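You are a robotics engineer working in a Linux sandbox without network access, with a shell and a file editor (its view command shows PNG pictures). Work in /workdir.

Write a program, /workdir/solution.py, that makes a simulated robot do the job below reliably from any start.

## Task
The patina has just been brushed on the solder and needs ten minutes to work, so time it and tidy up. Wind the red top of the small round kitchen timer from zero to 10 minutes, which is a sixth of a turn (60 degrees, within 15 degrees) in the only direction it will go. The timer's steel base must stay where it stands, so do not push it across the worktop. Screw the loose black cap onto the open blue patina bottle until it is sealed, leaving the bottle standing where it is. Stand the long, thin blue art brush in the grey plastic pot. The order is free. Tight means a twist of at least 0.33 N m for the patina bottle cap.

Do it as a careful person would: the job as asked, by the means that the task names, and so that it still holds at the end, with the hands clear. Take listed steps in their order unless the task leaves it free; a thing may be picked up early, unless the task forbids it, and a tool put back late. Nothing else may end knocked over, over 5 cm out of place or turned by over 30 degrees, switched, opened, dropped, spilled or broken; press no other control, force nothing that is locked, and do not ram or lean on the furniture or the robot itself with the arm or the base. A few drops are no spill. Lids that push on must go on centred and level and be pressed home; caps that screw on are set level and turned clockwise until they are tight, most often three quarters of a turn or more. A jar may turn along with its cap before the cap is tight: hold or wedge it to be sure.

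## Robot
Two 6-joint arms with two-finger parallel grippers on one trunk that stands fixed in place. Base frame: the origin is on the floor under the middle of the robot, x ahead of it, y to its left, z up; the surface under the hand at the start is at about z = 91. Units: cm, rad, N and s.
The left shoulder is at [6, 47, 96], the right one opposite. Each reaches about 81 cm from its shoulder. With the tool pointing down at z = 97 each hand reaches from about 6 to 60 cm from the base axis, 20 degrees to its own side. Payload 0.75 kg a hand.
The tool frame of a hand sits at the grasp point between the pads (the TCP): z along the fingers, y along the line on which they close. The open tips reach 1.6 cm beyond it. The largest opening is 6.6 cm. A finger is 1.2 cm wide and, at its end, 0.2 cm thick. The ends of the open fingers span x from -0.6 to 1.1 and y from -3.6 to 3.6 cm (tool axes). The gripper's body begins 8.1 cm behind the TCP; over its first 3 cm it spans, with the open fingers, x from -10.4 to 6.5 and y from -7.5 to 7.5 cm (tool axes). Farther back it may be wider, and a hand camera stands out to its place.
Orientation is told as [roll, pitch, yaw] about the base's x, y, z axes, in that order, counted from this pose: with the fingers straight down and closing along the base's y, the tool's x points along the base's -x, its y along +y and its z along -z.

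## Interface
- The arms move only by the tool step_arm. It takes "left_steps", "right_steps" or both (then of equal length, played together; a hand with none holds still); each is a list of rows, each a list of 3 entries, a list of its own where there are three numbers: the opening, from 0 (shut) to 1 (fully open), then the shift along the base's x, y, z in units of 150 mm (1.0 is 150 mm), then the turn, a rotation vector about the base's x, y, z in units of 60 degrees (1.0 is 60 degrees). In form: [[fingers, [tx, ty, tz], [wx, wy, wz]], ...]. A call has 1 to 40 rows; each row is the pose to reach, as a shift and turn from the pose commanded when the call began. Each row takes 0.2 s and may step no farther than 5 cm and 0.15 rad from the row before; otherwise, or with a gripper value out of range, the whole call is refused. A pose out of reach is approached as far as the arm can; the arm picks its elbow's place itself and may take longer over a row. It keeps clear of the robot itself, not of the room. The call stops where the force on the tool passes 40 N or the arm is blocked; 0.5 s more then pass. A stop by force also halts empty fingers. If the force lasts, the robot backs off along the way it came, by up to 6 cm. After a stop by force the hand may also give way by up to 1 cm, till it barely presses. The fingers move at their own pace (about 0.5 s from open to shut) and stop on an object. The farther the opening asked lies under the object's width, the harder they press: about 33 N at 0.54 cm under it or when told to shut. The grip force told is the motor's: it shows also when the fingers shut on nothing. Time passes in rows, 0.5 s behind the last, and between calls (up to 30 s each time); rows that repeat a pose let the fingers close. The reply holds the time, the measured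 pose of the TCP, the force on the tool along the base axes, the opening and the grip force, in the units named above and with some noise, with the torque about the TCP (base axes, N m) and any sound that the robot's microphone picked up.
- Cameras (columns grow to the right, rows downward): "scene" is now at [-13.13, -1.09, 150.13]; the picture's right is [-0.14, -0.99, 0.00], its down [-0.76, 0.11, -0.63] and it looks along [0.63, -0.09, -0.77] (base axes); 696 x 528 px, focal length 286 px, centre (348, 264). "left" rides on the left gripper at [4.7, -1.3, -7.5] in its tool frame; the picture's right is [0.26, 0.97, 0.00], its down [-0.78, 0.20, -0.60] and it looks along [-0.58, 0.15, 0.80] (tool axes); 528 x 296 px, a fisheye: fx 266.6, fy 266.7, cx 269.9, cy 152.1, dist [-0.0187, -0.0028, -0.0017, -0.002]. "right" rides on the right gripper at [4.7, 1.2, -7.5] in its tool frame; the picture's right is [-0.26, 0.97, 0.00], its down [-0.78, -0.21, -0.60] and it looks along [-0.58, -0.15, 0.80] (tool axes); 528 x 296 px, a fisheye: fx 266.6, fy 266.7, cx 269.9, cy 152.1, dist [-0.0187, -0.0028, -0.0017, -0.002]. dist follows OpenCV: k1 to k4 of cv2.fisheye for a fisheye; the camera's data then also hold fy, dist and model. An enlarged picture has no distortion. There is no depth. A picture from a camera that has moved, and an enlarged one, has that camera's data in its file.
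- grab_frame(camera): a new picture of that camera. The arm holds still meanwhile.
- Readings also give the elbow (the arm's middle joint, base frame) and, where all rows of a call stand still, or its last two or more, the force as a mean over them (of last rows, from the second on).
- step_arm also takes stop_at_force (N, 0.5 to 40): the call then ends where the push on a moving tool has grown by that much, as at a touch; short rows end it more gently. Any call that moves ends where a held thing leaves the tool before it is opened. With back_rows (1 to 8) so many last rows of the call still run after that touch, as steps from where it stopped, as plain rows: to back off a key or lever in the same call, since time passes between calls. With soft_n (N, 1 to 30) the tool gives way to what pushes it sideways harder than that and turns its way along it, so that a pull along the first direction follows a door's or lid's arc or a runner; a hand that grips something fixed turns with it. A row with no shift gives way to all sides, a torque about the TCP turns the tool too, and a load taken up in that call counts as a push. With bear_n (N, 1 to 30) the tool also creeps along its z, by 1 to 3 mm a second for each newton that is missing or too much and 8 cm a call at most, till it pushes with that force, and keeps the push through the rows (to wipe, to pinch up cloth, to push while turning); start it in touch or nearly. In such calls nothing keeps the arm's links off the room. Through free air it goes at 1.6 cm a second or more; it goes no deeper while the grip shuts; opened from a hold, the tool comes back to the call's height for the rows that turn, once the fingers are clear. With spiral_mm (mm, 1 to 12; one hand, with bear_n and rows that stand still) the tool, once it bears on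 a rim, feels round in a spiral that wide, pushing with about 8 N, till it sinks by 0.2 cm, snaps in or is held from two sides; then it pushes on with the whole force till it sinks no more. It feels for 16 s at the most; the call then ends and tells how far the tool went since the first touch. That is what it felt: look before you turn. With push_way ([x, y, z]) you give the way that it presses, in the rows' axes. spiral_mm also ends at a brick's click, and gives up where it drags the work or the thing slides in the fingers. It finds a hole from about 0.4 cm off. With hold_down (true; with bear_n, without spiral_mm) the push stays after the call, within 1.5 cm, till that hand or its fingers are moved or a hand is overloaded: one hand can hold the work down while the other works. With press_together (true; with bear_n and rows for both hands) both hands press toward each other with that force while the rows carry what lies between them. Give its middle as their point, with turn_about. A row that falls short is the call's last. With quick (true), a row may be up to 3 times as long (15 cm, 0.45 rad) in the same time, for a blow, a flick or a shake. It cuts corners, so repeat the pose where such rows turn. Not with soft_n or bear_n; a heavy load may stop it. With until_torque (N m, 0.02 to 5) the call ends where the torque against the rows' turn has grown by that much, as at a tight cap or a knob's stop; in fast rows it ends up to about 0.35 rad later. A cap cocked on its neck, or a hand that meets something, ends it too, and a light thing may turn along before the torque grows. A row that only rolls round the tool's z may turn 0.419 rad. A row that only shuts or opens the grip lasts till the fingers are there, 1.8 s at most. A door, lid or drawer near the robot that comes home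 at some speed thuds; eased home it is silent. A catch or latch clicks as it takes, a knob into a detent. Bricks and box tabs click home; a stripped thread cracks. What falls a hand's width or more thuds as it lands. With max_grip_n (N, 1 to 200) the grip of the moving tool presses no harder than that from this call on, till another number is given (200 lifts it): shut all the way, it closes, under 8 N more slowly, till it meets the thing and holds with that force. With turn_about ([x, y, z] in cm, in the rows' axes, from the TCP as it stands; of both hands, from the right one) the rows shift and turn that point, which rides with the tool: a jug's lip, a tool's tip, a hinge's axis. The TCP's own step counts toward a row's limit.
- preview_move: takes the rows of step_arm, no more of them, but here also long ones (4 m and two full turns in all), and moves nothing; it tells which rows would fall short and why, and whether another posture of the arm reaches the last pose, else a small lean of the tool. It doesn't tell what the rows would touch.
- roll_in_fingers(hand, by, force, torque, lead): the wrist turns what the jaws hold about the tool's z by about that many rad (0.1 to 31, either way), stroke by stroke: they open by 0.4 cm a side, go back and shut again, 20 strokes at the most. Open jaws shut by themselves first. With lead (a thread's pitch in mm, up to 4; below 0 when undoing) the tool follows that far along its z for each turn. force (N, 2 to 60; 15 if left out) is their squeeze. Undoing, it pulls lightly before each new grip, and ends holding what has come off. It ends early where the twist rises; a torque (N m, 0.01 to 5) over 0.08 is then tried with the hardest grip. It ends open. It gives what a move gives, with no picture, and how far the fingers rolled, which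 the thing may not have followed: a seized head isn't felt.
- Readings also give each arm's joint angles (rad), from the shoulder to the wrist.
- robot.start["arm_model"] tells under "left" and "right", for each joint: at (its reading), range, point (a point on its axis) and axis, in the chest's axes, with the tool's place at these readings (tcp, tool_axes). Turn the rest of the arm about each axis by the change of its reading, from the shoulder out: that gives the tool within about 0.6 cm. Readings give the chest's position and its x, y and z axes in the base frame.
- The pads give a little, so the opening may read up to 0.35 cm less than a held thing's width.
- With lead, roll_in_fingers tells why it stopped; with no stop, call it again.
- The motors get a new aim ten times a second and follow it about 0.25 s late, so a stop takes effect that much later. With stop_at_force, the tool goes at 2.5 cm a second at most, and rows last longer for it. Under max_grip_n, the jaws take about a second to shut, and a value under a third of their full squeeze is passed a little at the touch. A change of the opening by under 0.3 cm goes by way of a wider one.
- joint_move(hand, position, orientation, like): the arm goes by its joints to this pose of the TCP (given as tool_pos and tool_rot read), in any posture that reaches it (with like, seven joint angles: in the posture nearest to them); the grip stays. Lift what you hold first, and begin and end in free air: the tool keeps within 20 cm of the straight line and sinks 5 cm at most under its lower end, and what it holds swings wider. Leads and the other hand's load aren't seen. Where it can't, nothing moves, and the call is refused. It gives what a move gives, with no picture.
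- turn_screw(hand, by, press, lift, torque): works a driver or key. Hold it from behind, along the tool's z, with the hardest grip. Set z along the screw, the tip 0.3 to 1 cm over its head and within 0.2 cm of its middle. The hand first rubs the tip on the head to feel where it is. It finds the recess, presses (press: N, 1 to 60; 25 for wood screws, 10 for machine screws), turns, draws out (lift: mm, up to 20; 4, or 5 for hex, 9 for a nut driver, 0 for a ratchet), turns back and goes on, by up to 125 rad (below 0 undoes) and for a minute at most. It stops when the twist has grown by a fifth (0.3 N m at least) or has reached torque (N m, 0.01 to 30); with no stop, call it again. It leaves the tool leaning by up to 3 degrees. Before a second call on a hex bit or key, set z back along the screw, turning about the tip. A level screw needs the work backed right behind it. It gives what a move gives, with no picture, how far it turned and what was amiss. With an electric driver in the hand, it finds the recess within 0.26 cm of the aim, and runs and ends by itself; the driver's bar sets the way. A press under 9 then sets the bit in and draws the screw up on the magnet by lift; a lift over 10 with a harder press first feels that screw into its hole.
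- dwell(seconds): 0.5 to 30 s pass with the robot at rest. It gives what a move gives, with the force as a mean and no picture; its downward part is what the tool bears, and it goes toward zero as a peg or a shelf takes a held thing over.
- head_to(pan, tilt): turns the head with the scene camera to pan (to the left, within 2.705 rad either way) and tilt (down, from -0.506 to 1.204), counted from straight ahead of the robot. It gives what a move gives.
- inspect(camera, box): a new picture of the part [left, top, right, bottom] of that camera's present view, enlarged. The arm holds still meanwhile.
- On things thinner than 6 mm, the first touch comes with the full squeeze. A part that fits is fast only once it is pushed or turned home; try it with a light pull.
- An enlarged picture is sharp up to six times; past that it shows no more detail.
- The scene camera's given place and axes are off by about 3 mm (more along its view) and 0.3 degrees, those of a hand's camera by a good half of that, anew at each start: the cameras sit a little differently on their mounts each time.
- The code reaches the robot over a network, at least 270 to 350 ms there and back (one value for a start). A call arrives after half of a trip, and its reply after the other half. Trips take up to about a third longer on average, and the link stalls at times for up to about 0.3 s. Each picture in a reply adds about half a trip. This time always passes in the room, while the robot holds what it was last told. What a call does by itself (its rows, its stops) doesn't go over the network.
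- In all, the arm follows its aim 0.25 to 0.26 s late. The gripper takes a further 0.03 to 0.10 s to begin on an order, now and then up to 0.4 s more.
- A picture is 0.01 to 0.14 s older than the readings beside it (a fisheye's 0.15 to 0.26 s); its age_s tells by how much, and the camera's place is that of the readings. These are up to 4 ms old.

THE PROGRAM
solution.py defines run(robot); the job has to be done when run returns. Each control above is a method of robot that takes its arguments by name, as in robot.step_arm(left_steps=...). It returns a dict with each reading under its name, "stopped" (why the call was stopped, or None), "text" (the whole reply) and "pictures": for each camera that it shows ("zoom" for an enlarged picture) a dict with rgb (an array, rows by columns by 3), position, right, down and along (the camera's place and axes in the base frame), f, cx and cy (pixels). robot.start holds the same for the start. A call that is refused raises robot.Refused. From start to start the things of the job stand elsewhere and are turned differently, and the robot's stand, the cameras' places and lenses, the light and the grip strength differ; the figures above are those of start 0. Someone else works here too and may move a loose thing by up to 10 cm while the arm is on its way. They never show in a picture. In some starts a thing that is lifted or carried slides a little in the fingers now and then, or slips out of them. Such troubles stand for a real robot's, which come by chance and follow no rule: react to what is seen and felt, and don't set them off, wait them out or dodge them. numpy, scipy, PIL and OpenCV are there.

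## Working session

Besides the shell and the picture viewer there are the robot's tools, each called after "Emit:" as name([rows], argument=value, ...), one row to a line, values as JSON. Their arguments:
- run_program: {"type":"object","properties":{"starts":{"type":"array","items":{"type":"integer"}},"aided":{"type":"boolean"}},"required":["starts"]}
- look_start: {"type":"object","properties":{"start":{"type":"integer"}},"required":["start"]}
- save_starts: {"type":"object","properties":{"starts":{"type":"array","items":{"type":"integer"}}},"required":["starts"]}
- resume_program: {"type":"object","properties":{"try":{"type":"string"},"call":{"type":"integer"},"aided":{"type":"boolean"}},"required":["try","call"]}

Start 0 reads:
t: 0.0
left_tool_pos: [27.22, 10.19, 116.45]
left_tool_rot: [0.011, 0.005, 0.0]
left_ft_force: [0.1, -1.1, 1.8]
left_moment: [0.01, 0.04, 0.01]
left_gripper_width: 6.59
left_grip_force: 0.1
left_joint angles: [1.049, 0.377, 0.0, 0.681, 0.0, 2.096, 1.047]
left_elbow: [14.23, 32.55, 121.57]
right_tool_pos: [26.97, -10.76, 116.49]
right_tool_rot: [-0.009, 0.004, 0.002]
right_ft_force: [0.5, 0.7, 1.2]
right_moment: [-0.03, 0.0, -0.02]
right_gripper_width: 6.61
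right_grip_force: 0.1
right_joint angles: [1.047, 0.339, 0.0, 0.74, 0.0, 2.072, 1.044]
right_elbow: [13.89, -33.27, 122.3]
chest position: [-0.0, 0.0, 95.99]
chest axes: [[1.0, -0.0002, 0.0], [0.0002, 1.0, 0.0], [0.0, 0.0, 1.0]]
head pan, tilt: [-0.143, 0.883]
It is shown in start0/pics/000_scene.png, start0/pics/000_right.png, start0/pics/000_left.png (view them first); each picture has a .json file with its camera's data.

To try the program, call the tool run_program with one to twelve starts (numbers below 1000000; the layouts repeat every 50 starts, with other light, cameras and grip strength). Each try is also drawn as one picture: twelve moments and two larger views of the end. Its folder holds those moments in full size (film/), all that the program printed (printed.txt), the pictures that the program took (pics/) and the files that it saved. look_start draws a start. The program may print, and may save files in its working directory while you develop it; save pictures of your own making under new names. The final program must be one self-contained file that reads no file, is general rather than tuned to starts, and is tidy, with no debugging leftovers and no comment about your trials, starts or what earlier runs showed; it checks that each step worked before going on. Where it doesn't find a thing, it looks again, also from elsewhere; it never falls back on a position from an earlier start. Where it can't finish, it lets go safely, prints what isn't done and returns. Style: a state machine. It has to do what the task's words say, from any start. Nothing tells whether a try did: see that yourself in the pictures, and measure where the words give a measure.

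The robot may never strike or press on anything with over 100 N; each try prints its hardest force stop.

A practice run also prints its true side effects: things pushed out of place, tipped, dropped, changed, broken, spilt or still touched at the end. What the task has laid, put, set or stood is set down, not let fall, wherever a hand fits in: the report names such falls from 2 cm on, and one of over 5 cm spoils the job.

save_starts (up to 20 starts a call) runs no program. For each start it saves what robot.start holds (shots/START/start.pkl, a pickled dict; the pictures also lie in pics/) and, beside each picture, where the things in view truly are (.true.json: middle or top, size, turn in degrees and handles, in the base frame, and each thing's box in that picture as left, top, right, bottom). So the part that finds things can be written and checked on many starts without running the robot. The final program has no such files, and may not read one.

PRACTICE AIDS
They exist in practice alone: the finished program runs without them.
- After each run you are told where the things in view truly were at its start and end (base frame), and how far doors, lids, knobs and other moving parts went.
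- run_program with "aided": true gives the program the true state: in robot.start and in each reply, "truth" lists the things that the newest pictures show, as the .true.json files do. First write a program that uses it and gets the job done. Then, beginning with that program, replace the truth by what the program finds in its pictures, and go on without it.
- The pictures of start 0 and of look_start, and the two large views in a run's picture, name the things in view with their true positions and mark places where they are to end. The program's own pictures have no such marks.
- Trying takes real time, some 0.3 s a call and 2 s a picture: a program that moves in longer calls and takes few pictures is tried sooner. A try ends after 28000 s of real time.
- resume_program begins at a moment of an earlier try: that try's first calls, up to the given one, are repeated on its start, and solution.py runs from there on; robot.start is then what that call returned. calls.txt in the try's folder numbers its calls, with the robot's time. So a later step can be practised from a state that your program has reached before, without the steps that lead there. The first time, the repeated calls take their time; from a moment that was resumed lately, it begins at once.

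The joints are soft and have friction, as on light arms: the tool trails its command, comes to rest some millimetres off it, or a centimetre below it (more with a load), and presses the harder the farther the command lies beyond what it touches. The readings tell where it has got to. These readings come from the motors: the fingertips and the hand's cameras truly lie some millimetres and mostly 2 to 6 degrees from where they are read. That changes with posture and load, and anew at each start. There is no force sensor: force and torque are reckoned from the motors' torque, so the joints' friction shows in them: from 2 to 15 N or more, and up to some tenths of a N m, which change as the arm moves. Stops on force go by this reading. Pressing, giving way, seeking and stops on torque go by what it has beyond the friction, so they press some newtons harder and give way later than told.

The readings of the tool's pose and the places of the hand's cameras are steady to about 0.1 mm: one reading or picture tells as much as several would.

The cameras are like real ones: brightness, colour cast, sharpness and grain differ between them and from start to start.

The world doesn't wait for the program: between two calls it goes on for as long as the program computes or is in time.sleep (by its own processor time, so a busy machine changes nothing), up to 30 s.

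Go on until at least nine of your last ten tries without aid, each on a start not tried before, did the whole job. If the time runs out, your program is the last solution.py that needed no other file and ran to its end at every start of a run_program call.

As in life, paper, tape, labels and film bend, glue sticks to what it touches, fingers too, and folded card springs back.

```bash
cd /workdir; ls -laR . | head -50; cat start0/pics/*.json; nproc; free -g; python3 -c "import cv2, numpy, scipy; print(cv2.__version__, numpy.__version__, scipy.__version__)"; python3 --version; pip list 2>/dev/null
```

```text
.:
total 16
drwxr-xr-x  4 agent agent 4096 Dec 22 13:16 .
drwxr-xr-x 22 root  root  4096 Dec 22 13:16 ..
drwxr-xr-x  2 agent agent 4096 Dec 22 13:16 pics
drwxr-xr-x  3 agent agent 4096 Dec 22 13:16 start0

./pics:
total 8
drwxr-xr-x 2 agent agent 4096 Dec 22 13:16 .
drwxr-xr-x 4 agent agent 4096 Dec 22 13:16 ..

./start0:
total 12
drwxr-xr-x 3 agent agent 4096 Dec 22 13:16 .
drwxr-xr-x 4 agent agent 4096 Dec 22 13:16 ..
drwxr-xr-x 2 agent agent 4096 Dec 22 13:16 pics

./start0/pics:
total 1124
drwxr-xr-x 2 agent agent   4096 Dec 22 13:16 .
drwxr-xr-x 3 agent agent   4096 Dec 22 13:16 ..
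-rw-r--r-- 1 agent agent    273 Jan  1  1970 000_left.json
-rw-r--r-- 1 agent agent 292597 Jan  1  1970 000_left.png
-rw-r--r-- 1 agent agent    274 Jan  1  1970 000_right.json
-rw-r--r-- 1 agent agent 260605 Jan  1  1970 000_right.png
-rw-r--r-- 1 agent agent    198 Jan  1  1970 000_scene.json
-rw-r--r-- 1 agent agent 570147 Jan  1  1970 000_scene.png
{"position": [22.57, 8.84, 124.04], "right": [-0.2557, 0.9667, 0.0122], "down": [0.7784, 0.1983, 0.5956], "along": [0.5733, 0.1618, -0.8032], "f": 266.6, "cx": 269.9, "cy": 152.1, "fy": 266.7, "dist": [-0.0187, -0.0028, -0.0017, -0.002], "model": "fisheye", "age_s": 0.211}{"position": [22.25, -9.47, 124.06], "right": [0.2541, 0.9671, -0.0084], "down": [0.778, -0.1992, 0.5958], "along": [0.5745, -0.158, -0.8031], "f": 266.6, "cx": 269.9, "cy": 152.1, "fy": 266.7, "dist": [-0.0187, -0.0028, -0.0017, -0.002], "model": "fisheye", "age_s": 0.176}{"position": [-13.13, -1.09, 150.13], "right": [-0.1435, -0.9897, 0.0], "down": [-0.7647, 0.1109, -0.6347], "along": [0.6282, -0.0911, -0.7727], "f": 286.3, "cx": 348.0, "cy": 264.0, "age_s": 0.048}2
               total        used        free      shared  buff/cache   available
Mem:               3           0           3           0           0           3
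Swap:              0           0           0
4.12.0 2.3.5 1.16.1
Python 3.13.15
```

View /workdir/start0/pics/000_scene.png

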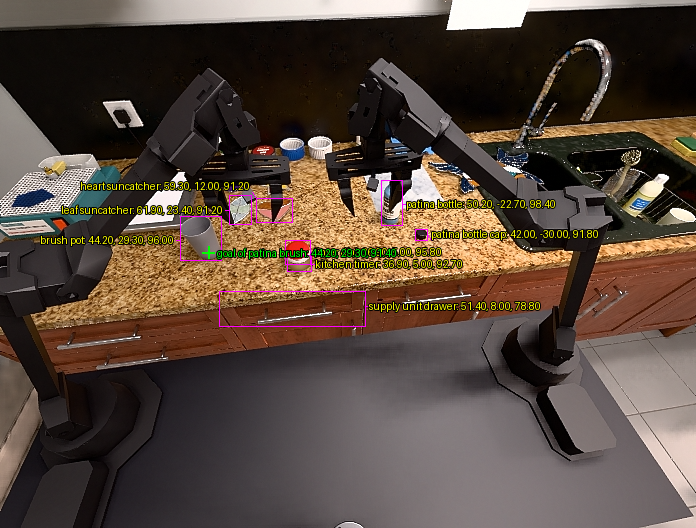

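View /workdir/start0/pics/000_right.png

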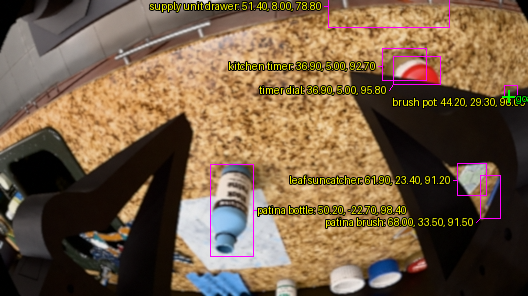

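View /workdir/start0/pics/000_left.png

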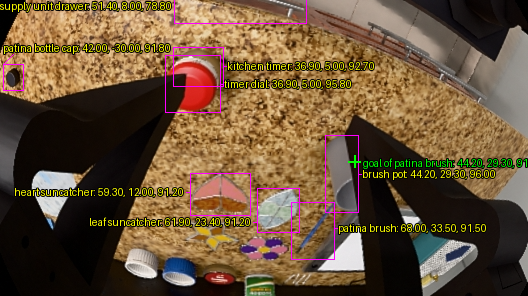

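Emit:
save_starts(starts=[0,1,2,3,4,5,6,7,8,9,10,11,12,13,14,15,16,17,18,19])

```text
shots/0: start.pkl, pics/000_scene.true.json, pics/000_right.true.json, pics/000_left.true.json
shots/1: start.pkl, pics/000_scene.true.json, pics/000_right.true.json, pics/000_left.true.json
shots/2: start.pkl, pics/000_scene.true.json, pics/000_right.true.json, pics/000_left.true.json
shots/3: start.pkl, pics/000_scene.true.json, pics/000_right.true.json, pics/000_left.true.json
shots/4: start.pkl, pics/000_scene.true.json, pics/000_right.true.json, pics/000_left.true.json
shots/5: start.pkl, pics/000_scene.true.json, pics/000_right.true.json, pics/000_left.true.json
shots/6: start.pkl, pics/000_scene.true.json, pics/000_right.true.json, pics/000_left.true.json
shots/7: start.pkl, pics/000_scene.true.json, pics/000_right.true.json, pics/000_left.true.json
shots/8: start.pkl, pics/000_scene.true.json, pics/000_right.true.json, pics/000_left.true.json
shots/9: start.pkl, pics/000_scene.true.json, pics/000_right.true.json, pics/000_left.true.json
shots/10: start.pkl, pics/000_scene.true.json, pics/000_right.true.json, pics/000_left.true.json
shots/11: start.pkl, pics/000_scene.true.json, pics/000_right.true.json, pics/000_left.true.json
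shots/12: start.pkl, pics/000_scene.true.json, pics/000_right.true.json, pics/000_left.true.json
shots/13: start.pkl, pics/000_scene.true.json, pics/000_right.true.json, pics/000_left.true.json
shots/14: start.pkl, pics/000_scene.true.json, pics/000_right.true.json, pics/000_left.true.json
shots/15: start.pkl, pics/000_scene.true.json, pics/000_right.true.json, pics/000_left.true.json
shots/16: start.pkl, pics/000_scene.true.json, pics/000_right.true.json, pics/000_left.true.json
shots/17: start.pkl, pics/000_scene.true.json, pics/000_right.true.json, pics/000_left.true.json
shots/18: start.pkl, pics/000_scene.true.json, pics/000_right.true.json, pics/000_left.true.json
shots/19: start.pkl, pics/000_scene.true.json, pics/000_right.true.json, pics/000_left.true.json
```

Emit:
look_start(start=1)

```text
t: 0.0
left_tool_pos: [30.69, 17.65, 116.46]
left_tool_rot: [0.007, 0.009, -0.002]
left_ft_force: [0.6, 0.4, 0.8]
left_moment: [-0.01, -0.03, 0.02]
left_gripper_width: 6.6
left_grip_force: 0.2
left_joint angles: [0.869, 0.173, 0.0, 0.99, 0.003, 1.99, 0.869]
left_elbow: [12.92, 38.83, 124.65]
right_tool_pos: [27.67, -8.78, 116.42]
right_tool_rot: [-0.011, 0.007, 0.002]
right_ft_force: [0.2, 1.3, 0.4]
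right_moment: [-0.02, -0.03, 0.01]
right_gripper_width: 6.58
right_grip_force: 0.0
right_joint angles: [1.054, 0.482, 0.0, 0.504, 0.002, 2.168, 1.054]
right_elbow: [15.59, -29.91, 120.13]
chest position: [-0.02, -0.0, 96.0]
chest axes: [[1.0, -0.0002, 0.0], [0.0002, 1.0, 0.0], [0.0, 0.0, 1.0]]
head pan, tilt: [0.169, 0.834]
pictures: runs/002_start1/pics/000_scene.png, runs/002_start1/pics/000_right.png, runs/002_start1/pics/000_left.png
```

```bash
cd /workdir; cat shots/0/pics/000_scene.true.json; echo; cat shots/0/pics/000_left.true.json; echo; python3 -c "
import pickle, pprint
d=pickle.load(open('shots/0/start.pkl','rb'))
for k,v in d.items():
    if k=='pictures':
        for c,p in v.items():
            print(c,{a:(b if a!='rgb' else b.shape) for a,b in p.items()})
    else:
        print(repr(k)); pprint.pprint(v,width=200)
"
```

```text
{"time_s": 0.0, "things": [{"name": "timer dial", "centre": [36.9, 5.0, 95.8], "moves": "turns", "axis": [0.0, 0.0, -1.0], "pivot": [36.9, 5.0, 94.9], "now": 0.0, "shut_open": [0.0, 355.0], "box": [285, 240, 310, 264]}, {"name": "patina bottle", "centre": [50.2, -22.7, 98.4], "size": [5.2, 5.2, 14.8], "yaw": -128.0, "tilt": 0, "foot_top_z": [91.0, 105.8], "box": [381, 180, 402, 225]}, {"name": "patina brush", "centre": [68.0, 33.5, 91.5], "size": [22.5, 0.9, 1.0], "yaw": -2.0, "tilt": 0, "foot_top_z": [91.0, 92.0]}, {"name": "brush pot", "top": [44.2, 29.3, 91.4], "size": [3.9, 3.9], "yaw": -25.0}, {"name": "kitchen timer", "centre": [36.9, 5.0, 92.7], "size": [6.2, 6.2, 3.4], "yaw": 146.0, "tilt": 0, "foot_top_z": [91.0, 94.4], "box": [287, 255, 311, 271]}, {"name": "brush pot", "centre": [44.2, 29.3, 96.0], "size": [7.4, 7.2, 10.0], "yaw": -25.0, "tilt": 0, "foot_top_z": [91.0, 101.0], "box": [180, 216, 221, 260]}, {"name":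 "patina bottle cap", "centre": [42.0, -30.0, 91.8], "size": [3.1, 3.1, 1.6], "yaw": -90.0, "tilt": 0, "foot_top_z": [91.0, 92.6], "box": [415, 229, 427, 240]}, {"name": "heart suncatcher", "centre": [59.3, 12.0, 91.2], "size": [11.0, 10.7, 0.5], "yaw": -82.0, "tilt": 0, "foot_top_z": [91.0, 91.5], "box": [256, 198, 292, 222]}, {"name": "leaf suncatcher", "centre": [61.9, 23.4, 91.2], "size": [7.8, 14.4, 0.5], "yaw": -96.0, "tilt": 0, "foot_top_z": [91.0, 91.5], "box": [229, 195, 251, 224]}, {"name": "supply unit drawer", "centre": [51.4, 8.0, 78.8], "handles": [[26.7, 8.0, 80.4]], "moves": "slides", "axis": [-1.0, 0.0, 0.0], "now": 0.0, "shut_open": [0.0, 47.5], "box": [219, 291, 365, 326]}]}
{"time_s": 0.0, "things": [{"name": "timer dial", "centre": [36.9, 5.0, 95.8], "moves": "turns", "axis": [0.0, 0.0, -1.0], "pivot": [36.9, 5.0, 94.9], "now": 0.0, "shut_open": [0.0, 355.0], "box": [165, 55, 220, 112]}, {"name": "patina bottle", "centre": [50.2, -22.7, 98.4], "size": [5.2, 5.2, 14.8], "yaw": -128.0, "tilt": 0, "foot_top_z": [91.0, 105.8]}, {"name": "patina brush", "centre": [68.0, 33.5, 91.5], "size": [22.5, 0.9, 1.0], "yaw": -2.0, "tilt": 0, "foot_top_z": [91.0, 92.0], "box": [291, 202, 334, 259]}, {"name": "brush pot", "top": [44.2, 29.3, 91.4], "size": [3.9, 3.9], "yaw": -25.0}, {"name": "kitchen timer", "centre": [36.9, 5.0, 92.7], "size": [6.2, 6.2, 3.4], "yaw": 146.0, "tilt": 0, "foot_top_z": [91.0, 94.4], "box": [173, 47, 223, 86]}, {"name": "brush pot", "centre": [44.2, 29.3, 96.0], "size": [7.4, 7.2, 10.0], "yaw": -25.0, "tilt": 0, "foot_top_z": [91.0, 101.0], "box": [325, 135, 358, 212]}, {"name": "patina bottle cap", "centre": [42.0, -30.0, 91.8], "size": [3.1, 3.1, 1.6], "yaw": -90.0, "tilt": 0, "foot_top_z": [91.0, 92.6], "box": [3, 64, 23, 90]}, {"name":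 "heart suncatcher", "centre": [59.3, 12.0, 91.2], "size": [11.0, 10.7, 0.5], "yaw": -82.0, "tilt": 0, "foot_top_z": [91.0, 91.5], "box": [190, 173, 250, 215]}, {"name": "leaf suncatcher", "centre": [61.9, 23.4, 91.2], "size": [7.8, 14.4, 0.5], "yaw": -96.0, "tilt": 0, "foot_top_z": [91.0, 91.5], "box": [257, 188, 299, 232]}, {"name": "supply unit drawer", "centre": [51.4, 8.0, 78.8], "handles": [[26.7, 8.0, 80.4]], "moves": "slides", "axis": [-1.0, 0.0, 0.0], "now": 0.0, "shut_open": [0.0, 47.5], "box": [174, -27, 306, 23]}]}
'stopped'
None
'text'
('t: 0.0\n'
 'left_tool_pos: [27.22, 10.19, 116.45]\n'
 'left_tool_rot: [0.011, 0.005, 0.0]\n'
 'left_ft_force: [0.1, -1.1, 1.8]\n'
 'left_moment: [0.01, 0.04, 0.01]\n'
 'left_gripper_width: 6.59\n'
 'left_grip_force: 0.1\n'
 'left_joint angles: [1.049, 0.377, 0.0, 0.681, 0.0, 2.096, 1.047]\n'
 'left_elbow: [14.23, 32.55, 121.57]\n'
 'right_tool_pos: [26.97, -10.76, 116.49]\n'
 'right_tool_rot: [-0.009, 0.004, 0.002]\n'
 'right_ft_force: [0.5, 0.7, 1.2]\n'
 'right_moment: [-0.03, 0.0, -0.02]\n'
 'right_gripper_width: 6.61\n'
 'right_grip_force: 0.1\n'
 'right_joint angles: [1.047, 0.339, 0.0, 0.74, 0.0, 2.072, 1.044]\n'
 'right_elbow: [13.89, -33.27, 122.3]\n'
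 'chest position: [-0.0, 0.0, 95.99]\n'
 'chest axes: [[1.0, -0.0002, 0.0], [0.0002, 1.0, 0.0], [0.0, 0.0, 1.0]]\n'
 'head pan, tilt: [-0.143, 0.883]')
't'
0.0
'left_tool_pos'
[27.22, 10.19, 116.45]
'left_tool_rot'
[0.011, 0.005, 0.0]
'left_ft_force'
[0.1, -1.1, 1.8]
'left_moment'
[0.01, 0.04, 0.01]
'left_gripper_width'
6.59
'left_grip_force'
0.1
'left_joint angles'
[1.049, 0.377, 0.0, 0.681, 0.0, 2.096, 1.047]
'left_elbow'
[14.23, 32.55, 121.57]
'right_tool_pos'
[26.97, -10.76, 116.49]
'right_tool_rot'
[-0.009, 0.004, 0.002]
'right_ft_force'
[0.5, 0.7, 1.2]
'right_moment'
[-0.03, 0.0, -0.02]
'right_gripper_width'
6.61
'right_grip_force'
0.1
'right_joint angles'
[1.047, 0.339, 0.0, 0.74, 0.0, 2.072, 1.044]
'right_elbow'
[13.89, -33.27, 122.3]
'chest position'
[-0.0, 0.0, 95.99]
'chest axes'
[[1.0, -0.0002, 0.0], [0.0002, 1.0, 0.0], [0.0, 0.0, 1.0]]
'head pan, tilt'
[-0.143, 0.883]
scene {'position': array([-13.13,  -1.09, 150.13]), 'right': array([-0.1435, -0.9897,  0.    ]), 'down': array([-0.7647,  0.1109, -0.6347]), 'along': array([ 0.6282, -0.0911, -0.7727]), 'f': 286.3, 'cx': 348.0, 'cy': 264.0, 'age_s': 0.048, 'rgb': (528, 696, 3)}
right {'position': array([ 22.25,  -9.47, 124.06]), 'right': array([ 0.2541,  0.9671, -0.0084]), 'down': array([ 0.778 , -0.1992,  0.5958]), 'along': array([ 0.5745, -0.158 , -0.8031]), 'f': 266.6, 'cx': 269.9, 'cy': 152.1, 'fy': 266.7, 'dist': array([-0.0187, -0.0028, -0.0017, -0.002 ]), 'model': 'fisheye', 'age_s': 0.176, 'rgb': (296, 528, 3)}
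left {'position': array([ 22.57,   8.84, 124.04]), 'right': array([-0.2557,  0.9667,  0.0122]), 'down': array([0.7784, 0.1983, 0.5956]), 'along': array([ 0.5733,  0.1618, -0.8032]), 'f': 266.6, 'cx': 269.9, 'cy': 152.1, 'fy': 266.7, 'dist': array([-0.0187, -0.0028, -0.0017, -0.002 ]), 'model': 'fisheye', 'age_s': 0.211, 'rgb': (296, 528, 3)}
'arm_model'
{'left': {'at': [1.04824, 0.37717, 0.0, 0.68068, -0.00017, 2.09614, 1.04685],
          'axis': [[0.0, 0.0, -1.0], [0.8665, 0.4991, 0.0], [0.0, 0.0, 0.0], [0.8665, 0.4991, 0.0], [-0.4349, 0.755, -0.4908], [0.8665, 0.4992, 0.0002], [0.006, -0.0108, 0.9999]],
          'point': [[6.0, 47.0, -4.81], [6.0, 47.0, 0.0], [6.0, 47.0, 0.0], [14.28, 32.63, 25.7], [22.98, 17.53, 35.51], [27.32, 9.98, 40.42], [27.26, 10.09, 29.95]],
          'range': [[-3.05433, 3.05433], [-1.81514, 1.22173], [0.0, 0.0], [0.03491, 3.10669], [-3.05433, 3.05433], [-1.8326, 2.19911], [-3.05433, 3.05433]],
          'slides': [False, False, False, False, False, False, False],
          'tcp': [27.21, 10.2, 20.45],
          'tool_axes': [[-1.0, 0.0005, 0.0052], [0.0005, 0.9999, 0.0108], [-0.0052, 0.0108, -0.9999]]},
 'right': {'at': [1.04702, 0.33947, 0.0, 0.74002, 0.00035, 2.07171, 1.04423],
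           'axis': [[0.0, 0.0, 1.0], [-0.8659, 0.5002, 0.0], [0.0, 0.0, 0.0], [-0.8659, 0.5002, 0.0], [0.441, 0.7635, 0.4718], [-0.866, 0.5, 0.0003], [-0.005, -0.0082, -1.0]],
           'point': [[6.0, -47.0, -4.8], [6.0, -47.0, 0.0], [6.0, -47.0, 0.0], [13.8, -33.49, 26.31], [22.62, -18.22, 35.74], [27.03, -10.58, 40.46], [26.98, -10.67, 29.99]],
           'range': [[-3.05433, 3.05433], [-1.81514, 1.22173], [0.0, 0.0], [0.03491, 3.10669], [-3.05433, 3.05433], [-1.8326, 2.19911], [-3.05433, 3.05433]],
           'slides': [False, False, False, False, False, False, False],
           'tcp': [26.94, -10.75, 20.49],
           'tool_axes': [[-1.0, -0.0021, 0.0042], [-0.0022, 1.0, -0.0082], [-0.0042, -0.0082, -1.0]]}}
```

View /workdir/runs/002_start1/pics/000_scene.png

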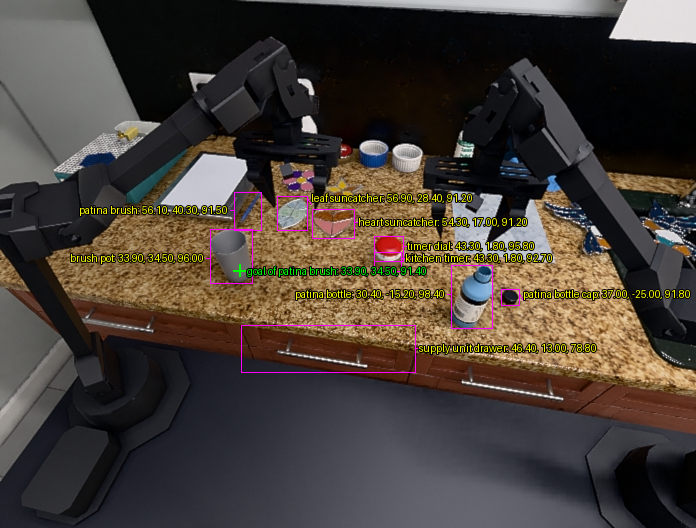

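Emit:
save_starts(starts=[20,21,22,23,24,25,26,27,28,29,30,31,32,33,34,35,36,37,38,39])

```text
shots/20: start.pkl, pics/000_scene.true.json, pics/000_right.true.json, pics/000_left.true.json
shots/21: start.pkl, pics/000_scene.true.json, pics/000_right.true.json, pics/000_left.true.json
shots/22: start.pkl, pics/000_scene.true.json, pics/000_right.true.json, pics/000_left.true.json
shots/23: start.pkl, pics/000_scene.true.json, pics/000_right.true.json, pics/000_left.true.json
shots/24: start.pkl, pics/000_scene.true.json, pics/000_right.true.json, pics/000_left.true.json
shots/25: start.pkl, pics/000_scene.true.json, pics/000_right.true.json, pics/000_left.true.json
shots/26: start.pkl, pics/000_scene.true.json, pics/000_right.true.json, pics/000_left.true.json
shots/27: start.pkl, pics/000_scene.true.json, pics/000_right.true.json, pics/000_left.true.json
shots/28: start.pkl, pics/000_scene.true.json, pics/000_right.true.json, pics/000_left.true.json
shots/29: start.pkl, pics/000_scene.true.json, pics/000_right.true.json, pics/000_left.true.json
shots/30: start.pkl, pics/000_scene.true.json, pics/000_right.true.json, pics/000_left.true.json
shots/31: start.pkl, pics/000_scene.true.json, pics/000_right.true.json, pics/000_left.true.json
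shots/32: start.pkl, pics/000_scene.true.json, pics/000_right.true.json, pics/000_left.true.json
shots/33: start.pkl, pics/000_scene.true.json, pics/000_right.true.json, pics/000_left.true.json
shots/34: start.pkl, pics/000_scene.true.json, pics/000_right.true.json, pics/000_left.true.json
shots/35: start.pkl, pics/000_scene.true.json, pics/000_right.true.json, pics/000_left.true.json
shots/36: start.pkl, pics/000_scene.true.json, pics/000_right.true.json, pics/000_left.true.json
shots/37: start.pkl, pics/000_scene.true.json, pics/000_right.true.json, pics/000_left.true.json
shots/38: start.pkl, pics/000_scene.true.json, pics/000_right.true.json, pics/000_left.true.json
shots/39: start.pkl, pics/000_scene.true.json, pics/000_right.true.json, pics/000_left.true.json
```

```bash
cd /workdir; mkdir -p dev; cat > dev/tab.py <<'E'
import json,glob,pickle,sys
for s in range(40):
    T={}
    for c in ('scene','left','right'):
        try: d=json.load(open(f'shots/{s}/pics/000_{c}.true.json'))
        except: continue
        for t in d['things']:
            if 'centre' in t: T[t['name']]=t
    try: st=pickle.load(open(f'shots/{s}/start.pkl','rb'))
    except: continue
    def f(n,y=False):
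        if n not in T: return '      -      '
        t=T[n]; return '%5.1f,%5.1f'%tuple(t['centre'][:2])+(' y%4d'%t['yaw'] if y else '')
    print('%2d'%s,'tim',f('kitchen timer'),'bot',f('patina bottle'),'cap',f('patina bottle cap'),'bru',f('patina brush',1),'pot',f('brush pot'),'drw',f('supply unit drawer'),'leaf',f('leaf suncatcher'))
    if '-v' in sys.argv: print('   ',[(n,T[n].get('size'),T[n].get('foot_top_z')) for n in T], st['left_tool_pos'],st['right_tool_pos'],st['pictures']['scene']['position'],st['pictures']['scene']['f'],st['pictures']['left']['f'])
E
python3 dev/tab.py; python3 dev/tab.py -v | grep '^   ' | cut -c1-900 | head -8
```

```text
 0 tim  36.9,  5.0 bot  50.2,-22.7 cap  42.0,-30.0 bru  68.0, 33.5 y  -2 pot  44.2, 29.3 drw  51.4,  8.0 leaf  61.9, 23.4
 1 tim  43.3,  1.8 bot  30.4,-15.2 cap  37.0,-25.0 bru  56.1, 40.3 y 178 pot  33.9, 34.5 drw  46.4, 13.0 leaf  56.9, 28.4
 2 tim  44.8,  5.1 bot  42.0, -7.5 cap  37.0,-25.0 bru  63.0, 38.5 y  -2 pot  37.8, 21.3 drw  46.4, 13.0 leaf  56.9, 28.4
 3 tim  48.8, -4.5 bot  31.5,-25.5 cap  42.0,-25.0 bru  68.0, 38.5 y  -2 pot  44.5, 37.9 drw  51.4, 13.0 leaf       -      
 4 tim  28.9, 12.6 bot  44.6,-23.1 cap  37.0,-25.0 bru  62.9, 40.1 y 177 pot  38.4, 29.0 drw  46.4, 13.0 leaf  56.9, 28.5
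 5 tim  27.6,  5.9 bot  49.5, -6.8 cap  37.0,-25.0 bru  63.0, 38.5 y  -2 pot  41.8, 21.0 drw  46.4, 13.0 leaf  56.9, 28.5
 6 tim  43.4, 17.6 bot  33.9,-13.2 cap  37.0,-25.0 bru  63.0, 38.5 y  -2 pot  27.5, 17.0 drw  46.4, 13.0 leaf  56.9, 28.5
 7 tim  41.6,  6.4 bot  30.3,-19.4 cap  37.0,-20.0 bru  63.0, 43.5 y  -2 pot  31.6, 41.5 drw  46.4, 18.0 leaf  56.9, 33.5
 8 tim  45.9,  1.1 bot  30.5, -9.1 cap  37.0,-25.0 bru  63.0, 38.5 y  -2 pot  41.6, 13.0 drw  46.4, 13.0 leaf  56.9, 28.4
 9 tim  33.0,  7.2 bot  32.2, -6.6 cap  42.0,-25.0 bru  67.1, 40.1 y-179 pot  39.7, 22.6 drw       -       leaf       -      
10 tim  46.9, -4.8 bot  35.5,-14.3 cap  37.0,-25.0 bru  63.0, 38.5 y  -2 pot  28.4, 32.4 drw       -       leaf  56.9, 28.4
11 tim  42.8,  7.2 bot  41.0,-16.6 cap  42.0,-25.0 bru  68.0, 38.5 y  -2 pot  37.5, 33.0 drw       -       leaf       -      
12 tim  28.0,-12.9 bot  27.9,-30.4 cap  37.0,-35.0 bru  63.0, 28.5 y  -2 pot  28.8, 24.8 drw       -       leaf       -      
13 tim  28.2,  1.4 bot  44.2, -6.2 cap  37.0,-25.0 bru  63.0, 38.5 y  -2 pot  43.5, 12.7 drw  46.4, 13.0 leaf  56.9, 28.5
14 tim  35.5, -7.6 bot  30.1,-24.5 cap  42.0,-30.0 bru  68.0, 33.5 y  -2 pot  48.5, 32.3 drw       -       leaf       -      
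15 tim  30.4, 10.3 bot  48.8, -7.2 cap  37.0,-25.0 bru  63.0, 38.5 y  -2 pot  39.2, 27.9 drw  46.4, 13.0 leaf  56.9, 28.5
16 tim  44.3,  4.5 bot  30.2,-14.7 cap  42.0,-20.0 bru  64.0, 44.6 y   4 pot  38.1, 40.9 drw       -       leaf       -      
17 tim  26.8, -4.8 bot  30.3,-22.2 cap  37.0,-25.0 bru  65.2, 40.5 y-180 pot  34.4, 33.8 drw  46.4, 13.0 leaf  56.9, 28.5
18 tim  41.5, -4.3 bot  39.4,-18.0 cap  37.0,-25.0 bru  63.0, 38.5 y  -2 pot  37.7, 11.3 drw  46.4, 13.0 leaf  56.9, 28.5
19 tim  38.1,  0.1 bot  30.7,-23.1 cap  37.0,-25.0 bru  63.0, 38.5 y  -2 pot  26.8, 25.7 drw  46.4, 13.0 leaf  56.9, 28.5
20 tim  47.5, -4.9 bot  41.8,-26.4 cap  37.0,-35.0 bru  63.0, 28.5 y  -2 pot  27.1,  7.7 drw       -       leaf       -      
21 tim  50.0, -7.4 bot  28.5,-19.7 cap  37.0,-35.0 bru  63.0, 28.5 y  -2 pot  41.8,  7.0 drw       -       leaf       -      
22 tim  37.9,  3.5 bot  36.5, -3.8 cap  37.0,-25.0 bru  63.0, 38.5 y  -2 pot  36.9, 36.4 drw  46.4, 13.0 leaf  56.9, 28.5
23 tim  51.5,  8.2 bot  40.4,-13.4 cap  37.0,-20.0 bru  54.4, 45.3 y   1 pot  34.6, 20.8 drw  46.4, 18.0 leaf  56.9, 33.5
24 tim  50.2,  9.7 bot  37.8, -5.2 cap  37.0,-20.0 bru  63.0, 43.5 y  -2 pot  27.4, 24.7 drw  46.4, 18.0 leaf  56.9, 33.5
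25 tim  43.2,  5.6 bot  41.3,-11.1 cap  37.0,-20.0 bru  63.0, 43.5 y  -2 pot  42.2, 40.3 drw  46.4, 18.0 leaf  56.9, 33.5
26 tim  39.1,-16.5 bot  45.5,-34.8 cap  37.0,-35.0 bru  63.0, 28.5 y  -2 pot  36.7, 17.9 drw       -       leaf       -      
27 tim  44.0, 11.1 bot  28.0,-20.7 cap  37.0,-25.0 bru  63.0, 38.5 y  -2 pot  29.7, 22.3 drw  46.4, 13.0 leaf  56.9, 28.4
28 tim  40.4, -1.7 bot  34.0,-11.5 cap  37.0,-30.0 bru  63.0, 33.5 y  -2 pot  40.2, 19.5 drw  46.4,  8.0 leaf  56.9, 23.4
29 tim  30.9,  6.5 bot  43.8, -9.0 cap  37.0,-25.0 bru  63.0, 38.5 y  -2 pot  34.3, 26.5 drw  46.4, 13.0 leaf  56.9, 28.5
30 tim  41.5, 10.9 bot  43.7,-24.6 cap  37.0,-25.0 bru  63.0, 38.5 y  -2 pot  30.0, 26.9 drw  46.4, 13.0 leaf  56.9, 28.4
31 tim  28.0, -2.8 bot  34.2,-18.5 cap  37.0,-25.0 bru  63.0, 38.5 y  -2 pot  43.2, 15.4 drw  46.4, 13.0 leaf  56.9, 28.4
32 tim  44.2,  5.5 bot  30.1,-22.5 cap  42.0,-25.0 bru  68.0, 38.5 y  -2 pot  34.0, 25.9 drw       -       leaf       -      
33 tim  30.3, -1.3 bot  42.0,-15.5 cap  37.0,-25.0 bru  63.0, 38.5 y  -2 pot  37.0, 23.2 drw  46.4, 13.0 leaf  56.9, 28.5
34 tim  56.7, -9.9 bot  31.5,-38.6 cap  42.0,-40.0 bru  68.0, 23.5 y  -2 pot  38.1, 21.5 drw       -       leaf       -      
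35 tim  40.4, -7.2 bot  45.1,-24.4 cap  37.0,-30.0 bru  63.0, 33.5 y  -2 pot  33.6, 24.8 drw  46.4,  8.0 leaf  56.9, 23.4
36 tim  29.7, -8.3 bot  33.0,-20.9 cap  37.0,-35.0 bru  63.0, 28.5 y  -2 pot  42.4, 17.3 drw       -       leaf       -      
37 tim  28.2, 16.7 bot  29.4, -7.4 cap  37.0,-25.0 bru  63.0, 38.5 y  -2 pot  35.9, 37.6 drw  46.4, 13.0 leaf  56.9, 28.5
38 tim  41.2,  3.5 bot  34.8,-17.8 cap  37.0,-25.0 bru  63.0, 38.5 y  -2 pot  41.5, 31.1 drw  46.4, 13.0 leaf  56.9, 28.4
39 tim  36.2,  9.4 bot  34.3,-11.5 cap  37.0,-25.0 bru  63.0, 38.5 y  -2 pot  34.4, 37.4 drw  46.4, 13.0 leaf  56.9, 28.5
    [('timer dial', None, None), ('patina bottle', [5.2, 5.2, 14.8], [91.0, 105.8]), ('patina brush', [22.5, 0.9, 1.0], [91.0, 92.0]), ('kitchen timer', [6.2, 6.2, 3.4], [91.0, 94.4]), ('brush pot', [7.4, 7.2, 10.0], [91.0, 101.0]), ('patina bottle cap', [3.1, 3.1, 1.6], [91.0, 92.6]), ('heart suncatcher', [11.0, 10.7, 0.5], [91.0, 91.5]), ('leaf suncatcher', [7.8, 14.4, 0.5], [91.0, 91.5]), ('supply unit drawer', None, None)] [27.22, 10.19, 116.45] [26.97, -10.76, 116.49] [-13.13  -1.09 150.13] 286.3 266.6
    [('timer dial', None, None), ('patina bottle', [5.2, 5.2, 14.8], [91.0, 105.8]), ('patina brush', [22.5, 0.9, 1.0], [91.0, 92.0]), ('kitchen timer', [6.2, 6.2, 3.4], [91.0, 94.4]), ('brush pot', [7.4, 7.2, 10.0], [91.0, 101.0]), ('patina bottle cap', [3.1, 3.1, 1.6], [91.0, 92.6]), ('heart suncatcher', [11.0, 10.7, 0.5], [91.0, 91.5]), ('leaf suncatcher', [7.8, 14.4, 0.5], [91.0, 91.5]), ('supply unit drawer', None, None)] [30.69, 17.65, 116.46] [27.67, -8.78, 116.42] [-12.92   1.33 150.5 ] 345.1 266.6
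    [('timer dial', None, None), ('patina bottle', [5.2, 5.2, 14.8], [91.0, 105.8]), ('patina brush', [22.5, 0.9, 1.0], [91.0, 92.0]), ('kitchen timer', [6.2, 6.2, 3.4], [91.0, 94.4]), ('brush pot', [7.4, 7.2, 10.0], [91.0, 101.0]), ('patina bottle cap', [3.1, 3.1, 1.6], [91.0, 92.6]), ('heart suncatcher', [11.0, 10.7, 0.5], [91.0, 91.5]), ('supply unit drawer', None, None), ('leaf suncatcher', [7.8, 14.4, 0.5], [91.0, 91.5])] [26.35, 12.17, 116.43] [27.66, -8.78, 116.44] [-12.62   1.77 151.16] 323.2 266.6
    [('timer dial', None, None), ('patina bottle', [5.2, 5.2, 14.8], [91.0, 105.8]), ('patina brush', [22.5, 0.9, 1.0], [91.0, 92.0]), ('kitchen timer', [6.2, 6.2, 3.4], [91.0, 94.4]), ('patina bottle cap', [3.1, 3.1, 1.6], [91.0, 92.6]), ('brush pot', [7.4, 7.2, 10.0], [91.0, 101.0]), ('heart suncatcher', [11.0, 10.7, 0.5], [91.0, 91.5]), ('supply unit drawer', None, None)] [27.49, 9.53, 116.42] [27.65, -8.97, 116.39] [-1.2400e+01 -3.0000e-02  1.5123e+02] 291.5 266.6
    [('timer dial', None, None), ('patina bottle', [5.2, 5.2, 14.8], [91.0, 105.8]), ('patina brush', [22.5, 0.9, 1.0], [91.0, 92.0]), ('kitchen timer', [6.2, 6.2, 3.4], [91.0, 94.4]), ('brush pot', [7.4, 7.2, 10.0], [91.0, 101.0]), ('patina bottle cap', [3.1, 3.1, 1.6], [91.0, 92.6]), ('heart suncatcher', [11.0, 10.7, 0.5], [91.0, 91.5]), ('leaf suncatcher', [7.8, 14.4, 0.5], [91.0, 91.5]), ('supply unit drawer', None, None)] [30.63, 17.91, 116.54] [27.51, -9.3, 116.45] [-1.2500e+01  1.5000e-01  1.5104e+02] 276.7 266.6
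    [('timer dial', None, None), ('patina bottle', [5.2, 5.2, 14.8], [91.0, 105.8]), ('patina brush', [22.5, 0.9, 1.0], [91.0, 92.0]), ('kitchen timer', [6.2, 6.2, 3.4], [91.0, 94.4]), ('brush pot', [7.4, 7.2, 10.0], [91.0, 101.0]), ('patina bottle cap', [3.1, 3.1, 1.6], [91.0, 92.6]), ('heart suncatcher', [11.0, 10.7, 0.5], [91.0, 91.5]), ('leaf suncatcher', [7.8, 14.4, 0.5], [91.0, 91.5]), ('supply unit drawer', None, None)] [26.26, 12.28, 116.51] [27.38, -9.66, 116.43] [-13.02   1.05 150.29] 316.4 266.6
    [('timer dial', None, None), ('patina bottle', [5.2, 5.2, 14.8], [91.0, 105.8]), ('patina brush', [22.5, 0.9, 1.0], [91.0, 92.0]), ('kitchen timer', [6.2, 6.2, 3.4], [91.0, 94.4]), ('brush pot', [7.4, 7.2, 10.0], [91.0, 101.0]), ('patina bottle cap', [3.1, 3.1, 1.6], [91.0, 92.6]), ('heart suncatcher', [11.0, 10.7, 0.5], [91.0, 91.5]), ('leaf suncatcher', [7.8, 14.4, 0.5], [91.0, 91.5]), ('supply unit drawer', None, None)] [29.76, 19.28, 116.49] [27.49, -9.25, 116.38] [-12.45  -0.49 151.15] 283.5 266.6
    [('timer dial', None, None), ('patina bottle', [5.2, 5.2, 14.8], [91.0, 105.8]), ('patina brush', [22.5, 0.9, 1.0], [91.0, 92.0]), ('kitchen timer', [6.2, 6.2, 3.4], [91.0, 94.4]), ('brush pot', [7.4, 7.2, 10.0], [91.0, 101.0]), ('heart suncatcher', [11.0, 10.7, 0.5], [91.0, 91.5]), ('patina bottle cap', [3.1, 3.1, 1.6], [91.0, 92.6]), ('leaf suncatcher', [7.8, 14.4, 0.5], [91.0, 91.5]), ('supply unit drawer', None, None), ('bluebird suncatcher', [39.1, 26.2, 0.5], [92.0, 92.5])] [30.18, 18.73, 116.5] [30.03, -47.06, 115.82] [-12.97   2.15 150.71] 260.8 266.6
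```

```bash
cd /workdir; cat > dev/mont.py <<'E'
import sys,cv2,numpy as np
out=sys.argv[1]; cols=int(sys.argv[2]); sc=float(sys.argv[3])
ims=[cv2.imread(p) for p in sys.argv[4:]]
ims=[cv2.resize(i,None,fx=sc,fy=sc,interpolation=cv2.INTER_AREA if sc<1 else cv2.INTER_CUBIC) for i in ims]
h=max(i.shape[0] for i in ims); w=max(i.shape[1] for i in ims)
rows=(len(ims)+cols-1)//cols
M=np.zeros((rows*h,cols*w,3),np.uint8)
for k,i in enumerate(ims):
    r,c=divmod(k,cols); M[r*h:r*h+i.shape[0],c*w:c*w+i.shape[1]]=i
    cv2.putText(M,'/'.join(sys.argv[4+k].split('/')[-3:]).replace('pics/','')[:-4][-34:],(c*w+3,r*h+12),0,0.4,(0,255,255),1)
cv2.imwrite(out,M)
E
python3 dev/mont.py pics/m1.png 3 0.9 shots/{2,7,12,26,34,9}/pics/000_scene.png
python3 - <<'E'
import pickle
for s in range(40):
    st=pickle.load(open(f'/workdir/shots/{s}/start.pkl','rb'))
    print(s,st['left_tool_pos'],st['left_tool_rot'],st['right_tool_pos'],st['right_tool_rot'],st['head pan, tilt'],st['pictures']['scene']['f'],st['pictures']['scene']['rgb'].shape)
E
```

```text
0 [27.22, 10.19, 116.45] [0.011, 0.005, 0.0] [26.97, -10.76, 116.49] [-0.009, 0.004, 0.002] [-0.143, 0.883] 286.3 (528, 696, 3)
1 [30.69, 17.65, 116.46] [0.007, 0.009, -0.002] [27.67, -8.78, 116.42] [-0.011, 0.007, 0.002] [0.169, 0.834] 345.1 (528, 696, 3)
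2 [26.35, 12.17, 116.43] [0.01, 0.007, -0.002] [27.66, -8.78, 116.44] [-0.011, 0.005, 0.002] [0.216, 0.754] 323.2 (528, 696, 3)
3 [27.49, 9.53, 116.42] [0.01, 0.005, 0.0] [27.65, -8.97, 116.39] [-0.011, 0.005, 0.0] [-0.003, 0.747] 291.5 (528, 696, 3)
4 [30.63, 17.91, 116.54] [0.007, 0.005, 0.002] [27.51, -9.3, 116.45] [-0.01, 0.005, 0.0] [0.019, 0.768] 276.7 (528, 696, 3)
5 [26.26, 12.28, 116.51] [0.009, 0.005, -0.002] [27.38, -9.66, 116.43] [-0.01, 0.005, 0.0] [0.136, 0.864] 316.4 (528, 696, 3)
6 [29.76, 19.28, 116.49] [0.006, 0.007, -0.002] [27.49, -9.25, 116.38] [-0.01, 0.007, 0.002] [-0.059, 0.756] 283.5 (528, 696, 3)
7 [30.18, 18.73, 116.5] [0.011, 0.003, 0.0] [30.03, -47.06, 115.82] [-0.001, 0.007, -0.004] [0.272, 0.808] 260.8 (528, 696, 3)
8 [25.8, 13.3, 116.5] [0.009, 0.005, -0.002] [27.4, -9.62, 116.38] [-0.011, 0.007, 0.0] [0.272, 0.972] 262.8 (528, 696, 3)
9 [25.77, 13.39, 116.46] [0.008, 0.005, 0.0] [27.52, -9.15, 116.45] [-0.008, 0.007, 0.002] [0.166, 0.731] 313.2 (528, 696, 3)
10 [25.66, 13.65, 118.56] [0.009, 0.005, 0.0] [27.51, -9.26, 116.39] [-0.012, 0.005, 0.001] [0.093, 0.848] 272.5 (528, 696, 3)
11 [25.38, 14.16, 116.46] [0.011, 0.003, -0.002] [27.1, -10.4, 116.43] [-0.009, 0.007, 0.004] [-0.068, 0.716] 287.5 (528, 696, 3)
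12 [30.03, 46.98, 116.06] [0.002, 0.007, 0.002] [28.35, -21.2, 116.52] [-0.007, 0.005, 0.002] [-0.066, 0.908] 355.9 (528, 696, 3)
13 [26.36, 12.06, 116.49] [0.008, 0.005, -0.002] [30.05, -47.04, 115.8] [-0.002, 0.007, 0.002] [0.124, 0.853] 335.0 (528, 696, 3)
14 [30.03, 46.97, 116.3] [0.002, 0.007, 0.0] [30.61, -17.88, 116.48] [-0.007, 0.005, 0.002] [0.143, 0.7] 280.2 (528, 696, 3)
15 [30.72, 17.79, 116.47] [0.009, 0.007, 0.0] [30.08, -47.01, 115.8] [0.0, 0.007, -0.003] [-0.082, 0.813] 297.5 (528, 696, 3)
16 [28.74, 20.64, 119.35] [0.007, 0.009, -0.002] [30.08, -46.98, 115.82] [0.0, 0.007, -0.002] [0.159, 0.805] 291.6 (528, 696, 3)
17 [27.65, 8.95, 116.38] [0.012, 0.005, 0.0] [26.23, -12.48, 116.46] [-0.009, 0.007, 0.0] [-0.072, 0.934] 280.5 (528, 696, 3)
18 [27.73, 8.8, 116.4] [0.012, 0.005, 0.0] [30.89, -17.35, 116.5] [-0.009, 0.007, 0.0] [0.073, 0.785] 285.3 (528, 696, 3)
19 [27.58, 9.21, 116.43] [0.011, 0.007, 0.0] [26.68, -11.32, 116.44] [-0.009, 0.007, 0.002] [0.113, 0.78] 359.1 (528, 696, 3)
20 [30.08, 46.96, 116.2] [0.0, 0.009, 0.0] [28.55, -21.03, 116.51] [-0.009, 0.003, 0.0] [-0.094, 0.719] 261.4 (528, 696, 3)
21 [30.06, 46.98, 116.19] [0.002, 0.005, 0.0] [30.01, -18.79, 116.49] [-0.009, 0.005, 0.0] [0.122, 0.831] 275.5 (528, 696, 3)
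22 [30.06, 18.86, 116.49] [0.009, 0.005, -0.002] [30.06, -46.99, 115.82] [0.0, 0.007, -0.002] [0.264, 0.581] 282.7 (528, 696, 3)
23 [26.64, 11.69, 116.48] [0.009, 0.003, 0.0] [27.3, -9.82, 116.45] [-0.01, 0.005, 0.002] [0.155, 0.719] 359.8 (528, 696, 3)
24 [29.16, 20.16, 116.5] [0.008, 0.007, -0.002] [30.02, -46.99, 115.78] [0.002, 0.009, 0.002] [0.278, 0.62] 298.7 (528, 696, 3)
25 [30.36, 18.23, 116.45] [0.007, 0.007, 0.002] [30.05, -46.99, 115.81] [0.0, 0.007, 0.002] [0.298, 0.796] 295.6 (528, 696, 3)
26 [30.0, 47.02, 116.2] [0.0, 0.005, -0.002] [30.06, -29.08, 116.56] [-0.005, 0.007, 0.003] [-0.12, 0.895] 284.4 (528, 696, 3)
27 [26.24, 12.35, 116.48] [0.008, 0.007, -0.003] [27.65, -8.9, 116.43] [-0.01, 0.005, 0.002] [0.166, 0.789] 286.9 (528, 696, 3)
28 [27.58, 9.12, 116.37] [0.011, 0.007, -0.003] [27.24, -10.01, 116.39] [-0.012, 0.007, 0.0] [0.007, 0.709] 265.3 (528, 696, 3)
29 [25.64, 13.6, 116.49] [0.009, 0.005, 0.0] [27.63, -8.92, 116.38] [-0.012, 0.005, 0.002] [0.094, 0.761] 356.5 (528, 696, 3)
30 [27.06, 10.62, 116.45] [0.009, 0.005, -0.002] [26.1, -12.69, 116.46] [-0.008, 0.005, 0.0] [0.166, 0.808] 290.6 (528, 696, 3)
31 [26.45, 12.0, 116.45] [0.01, 0.005, 0.0] [30.87, -17.33, 116.5] [-0.007, 0.007, 0.002] [0.075, 0.853] 351.1 (528, 696, 3)
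32 [26.32, 12.28, 116.43] [0.01, 0.005, -0.002] [27.16, -10.3, 116.44] [-0.009, 0.005, 0.0] [-0.122, 0.695] 279.7 (528, 696, 3)
33 [26.52, 11.73, 116.46] [0.011, 0.007, -0.002] [25.86, -13.22, 116.49] [-0.009, 0.005, 0.0] [0.058, 0.824] 343.1 (528, 696, 3)
34 [30.1, 47.0, 116.4] [-0.002, 0.005, -0.002] [28.88, -20.58, 116.59] [-0.007, 0.003, 0.0] [-0.169, 0.853] 352.9 (528, 696, 3)
35 [26.97, 10.91, 116.47] [0.009, 0.005, 0.0] [26.23, -12.43, 116.43] [-0.012, 0.005, 0.002] [0.04, 0.81] 357.6 (528, 696, 3)
36 [30.04, 47.02, 116.33] [-0.002, 0.005, -0.002] [28.08, -21.63, 116.6] [-0.007, 0.005, 0.0] [0.033, 0.888] 304.9 (528, 696, 3)
37 [29.49, 19.61, 116.5] [0.007, 0.009, -0.002] [30.0, -46.96, 115.84] [0.002, 0.005, 0.003] [0.227, 0.833] 326.1 (528, 696, 3)
38 [30.4, 18.28, 116.53] [0.009, 0.007, -0.002] [27.2, -10.02, 116.44] [-0.009, 0.007, 0.002] [-0.056, 0.881] 357.0 (528, 696, 3)
39 [30.12, 18.71, 116.51] [0.007, 0.006, 0.0] [27.35, -9.72, 116.39] [-0.012, 0.007, 0.0] [0.197, 0.731] 269.7 (528, 696, 3)
```

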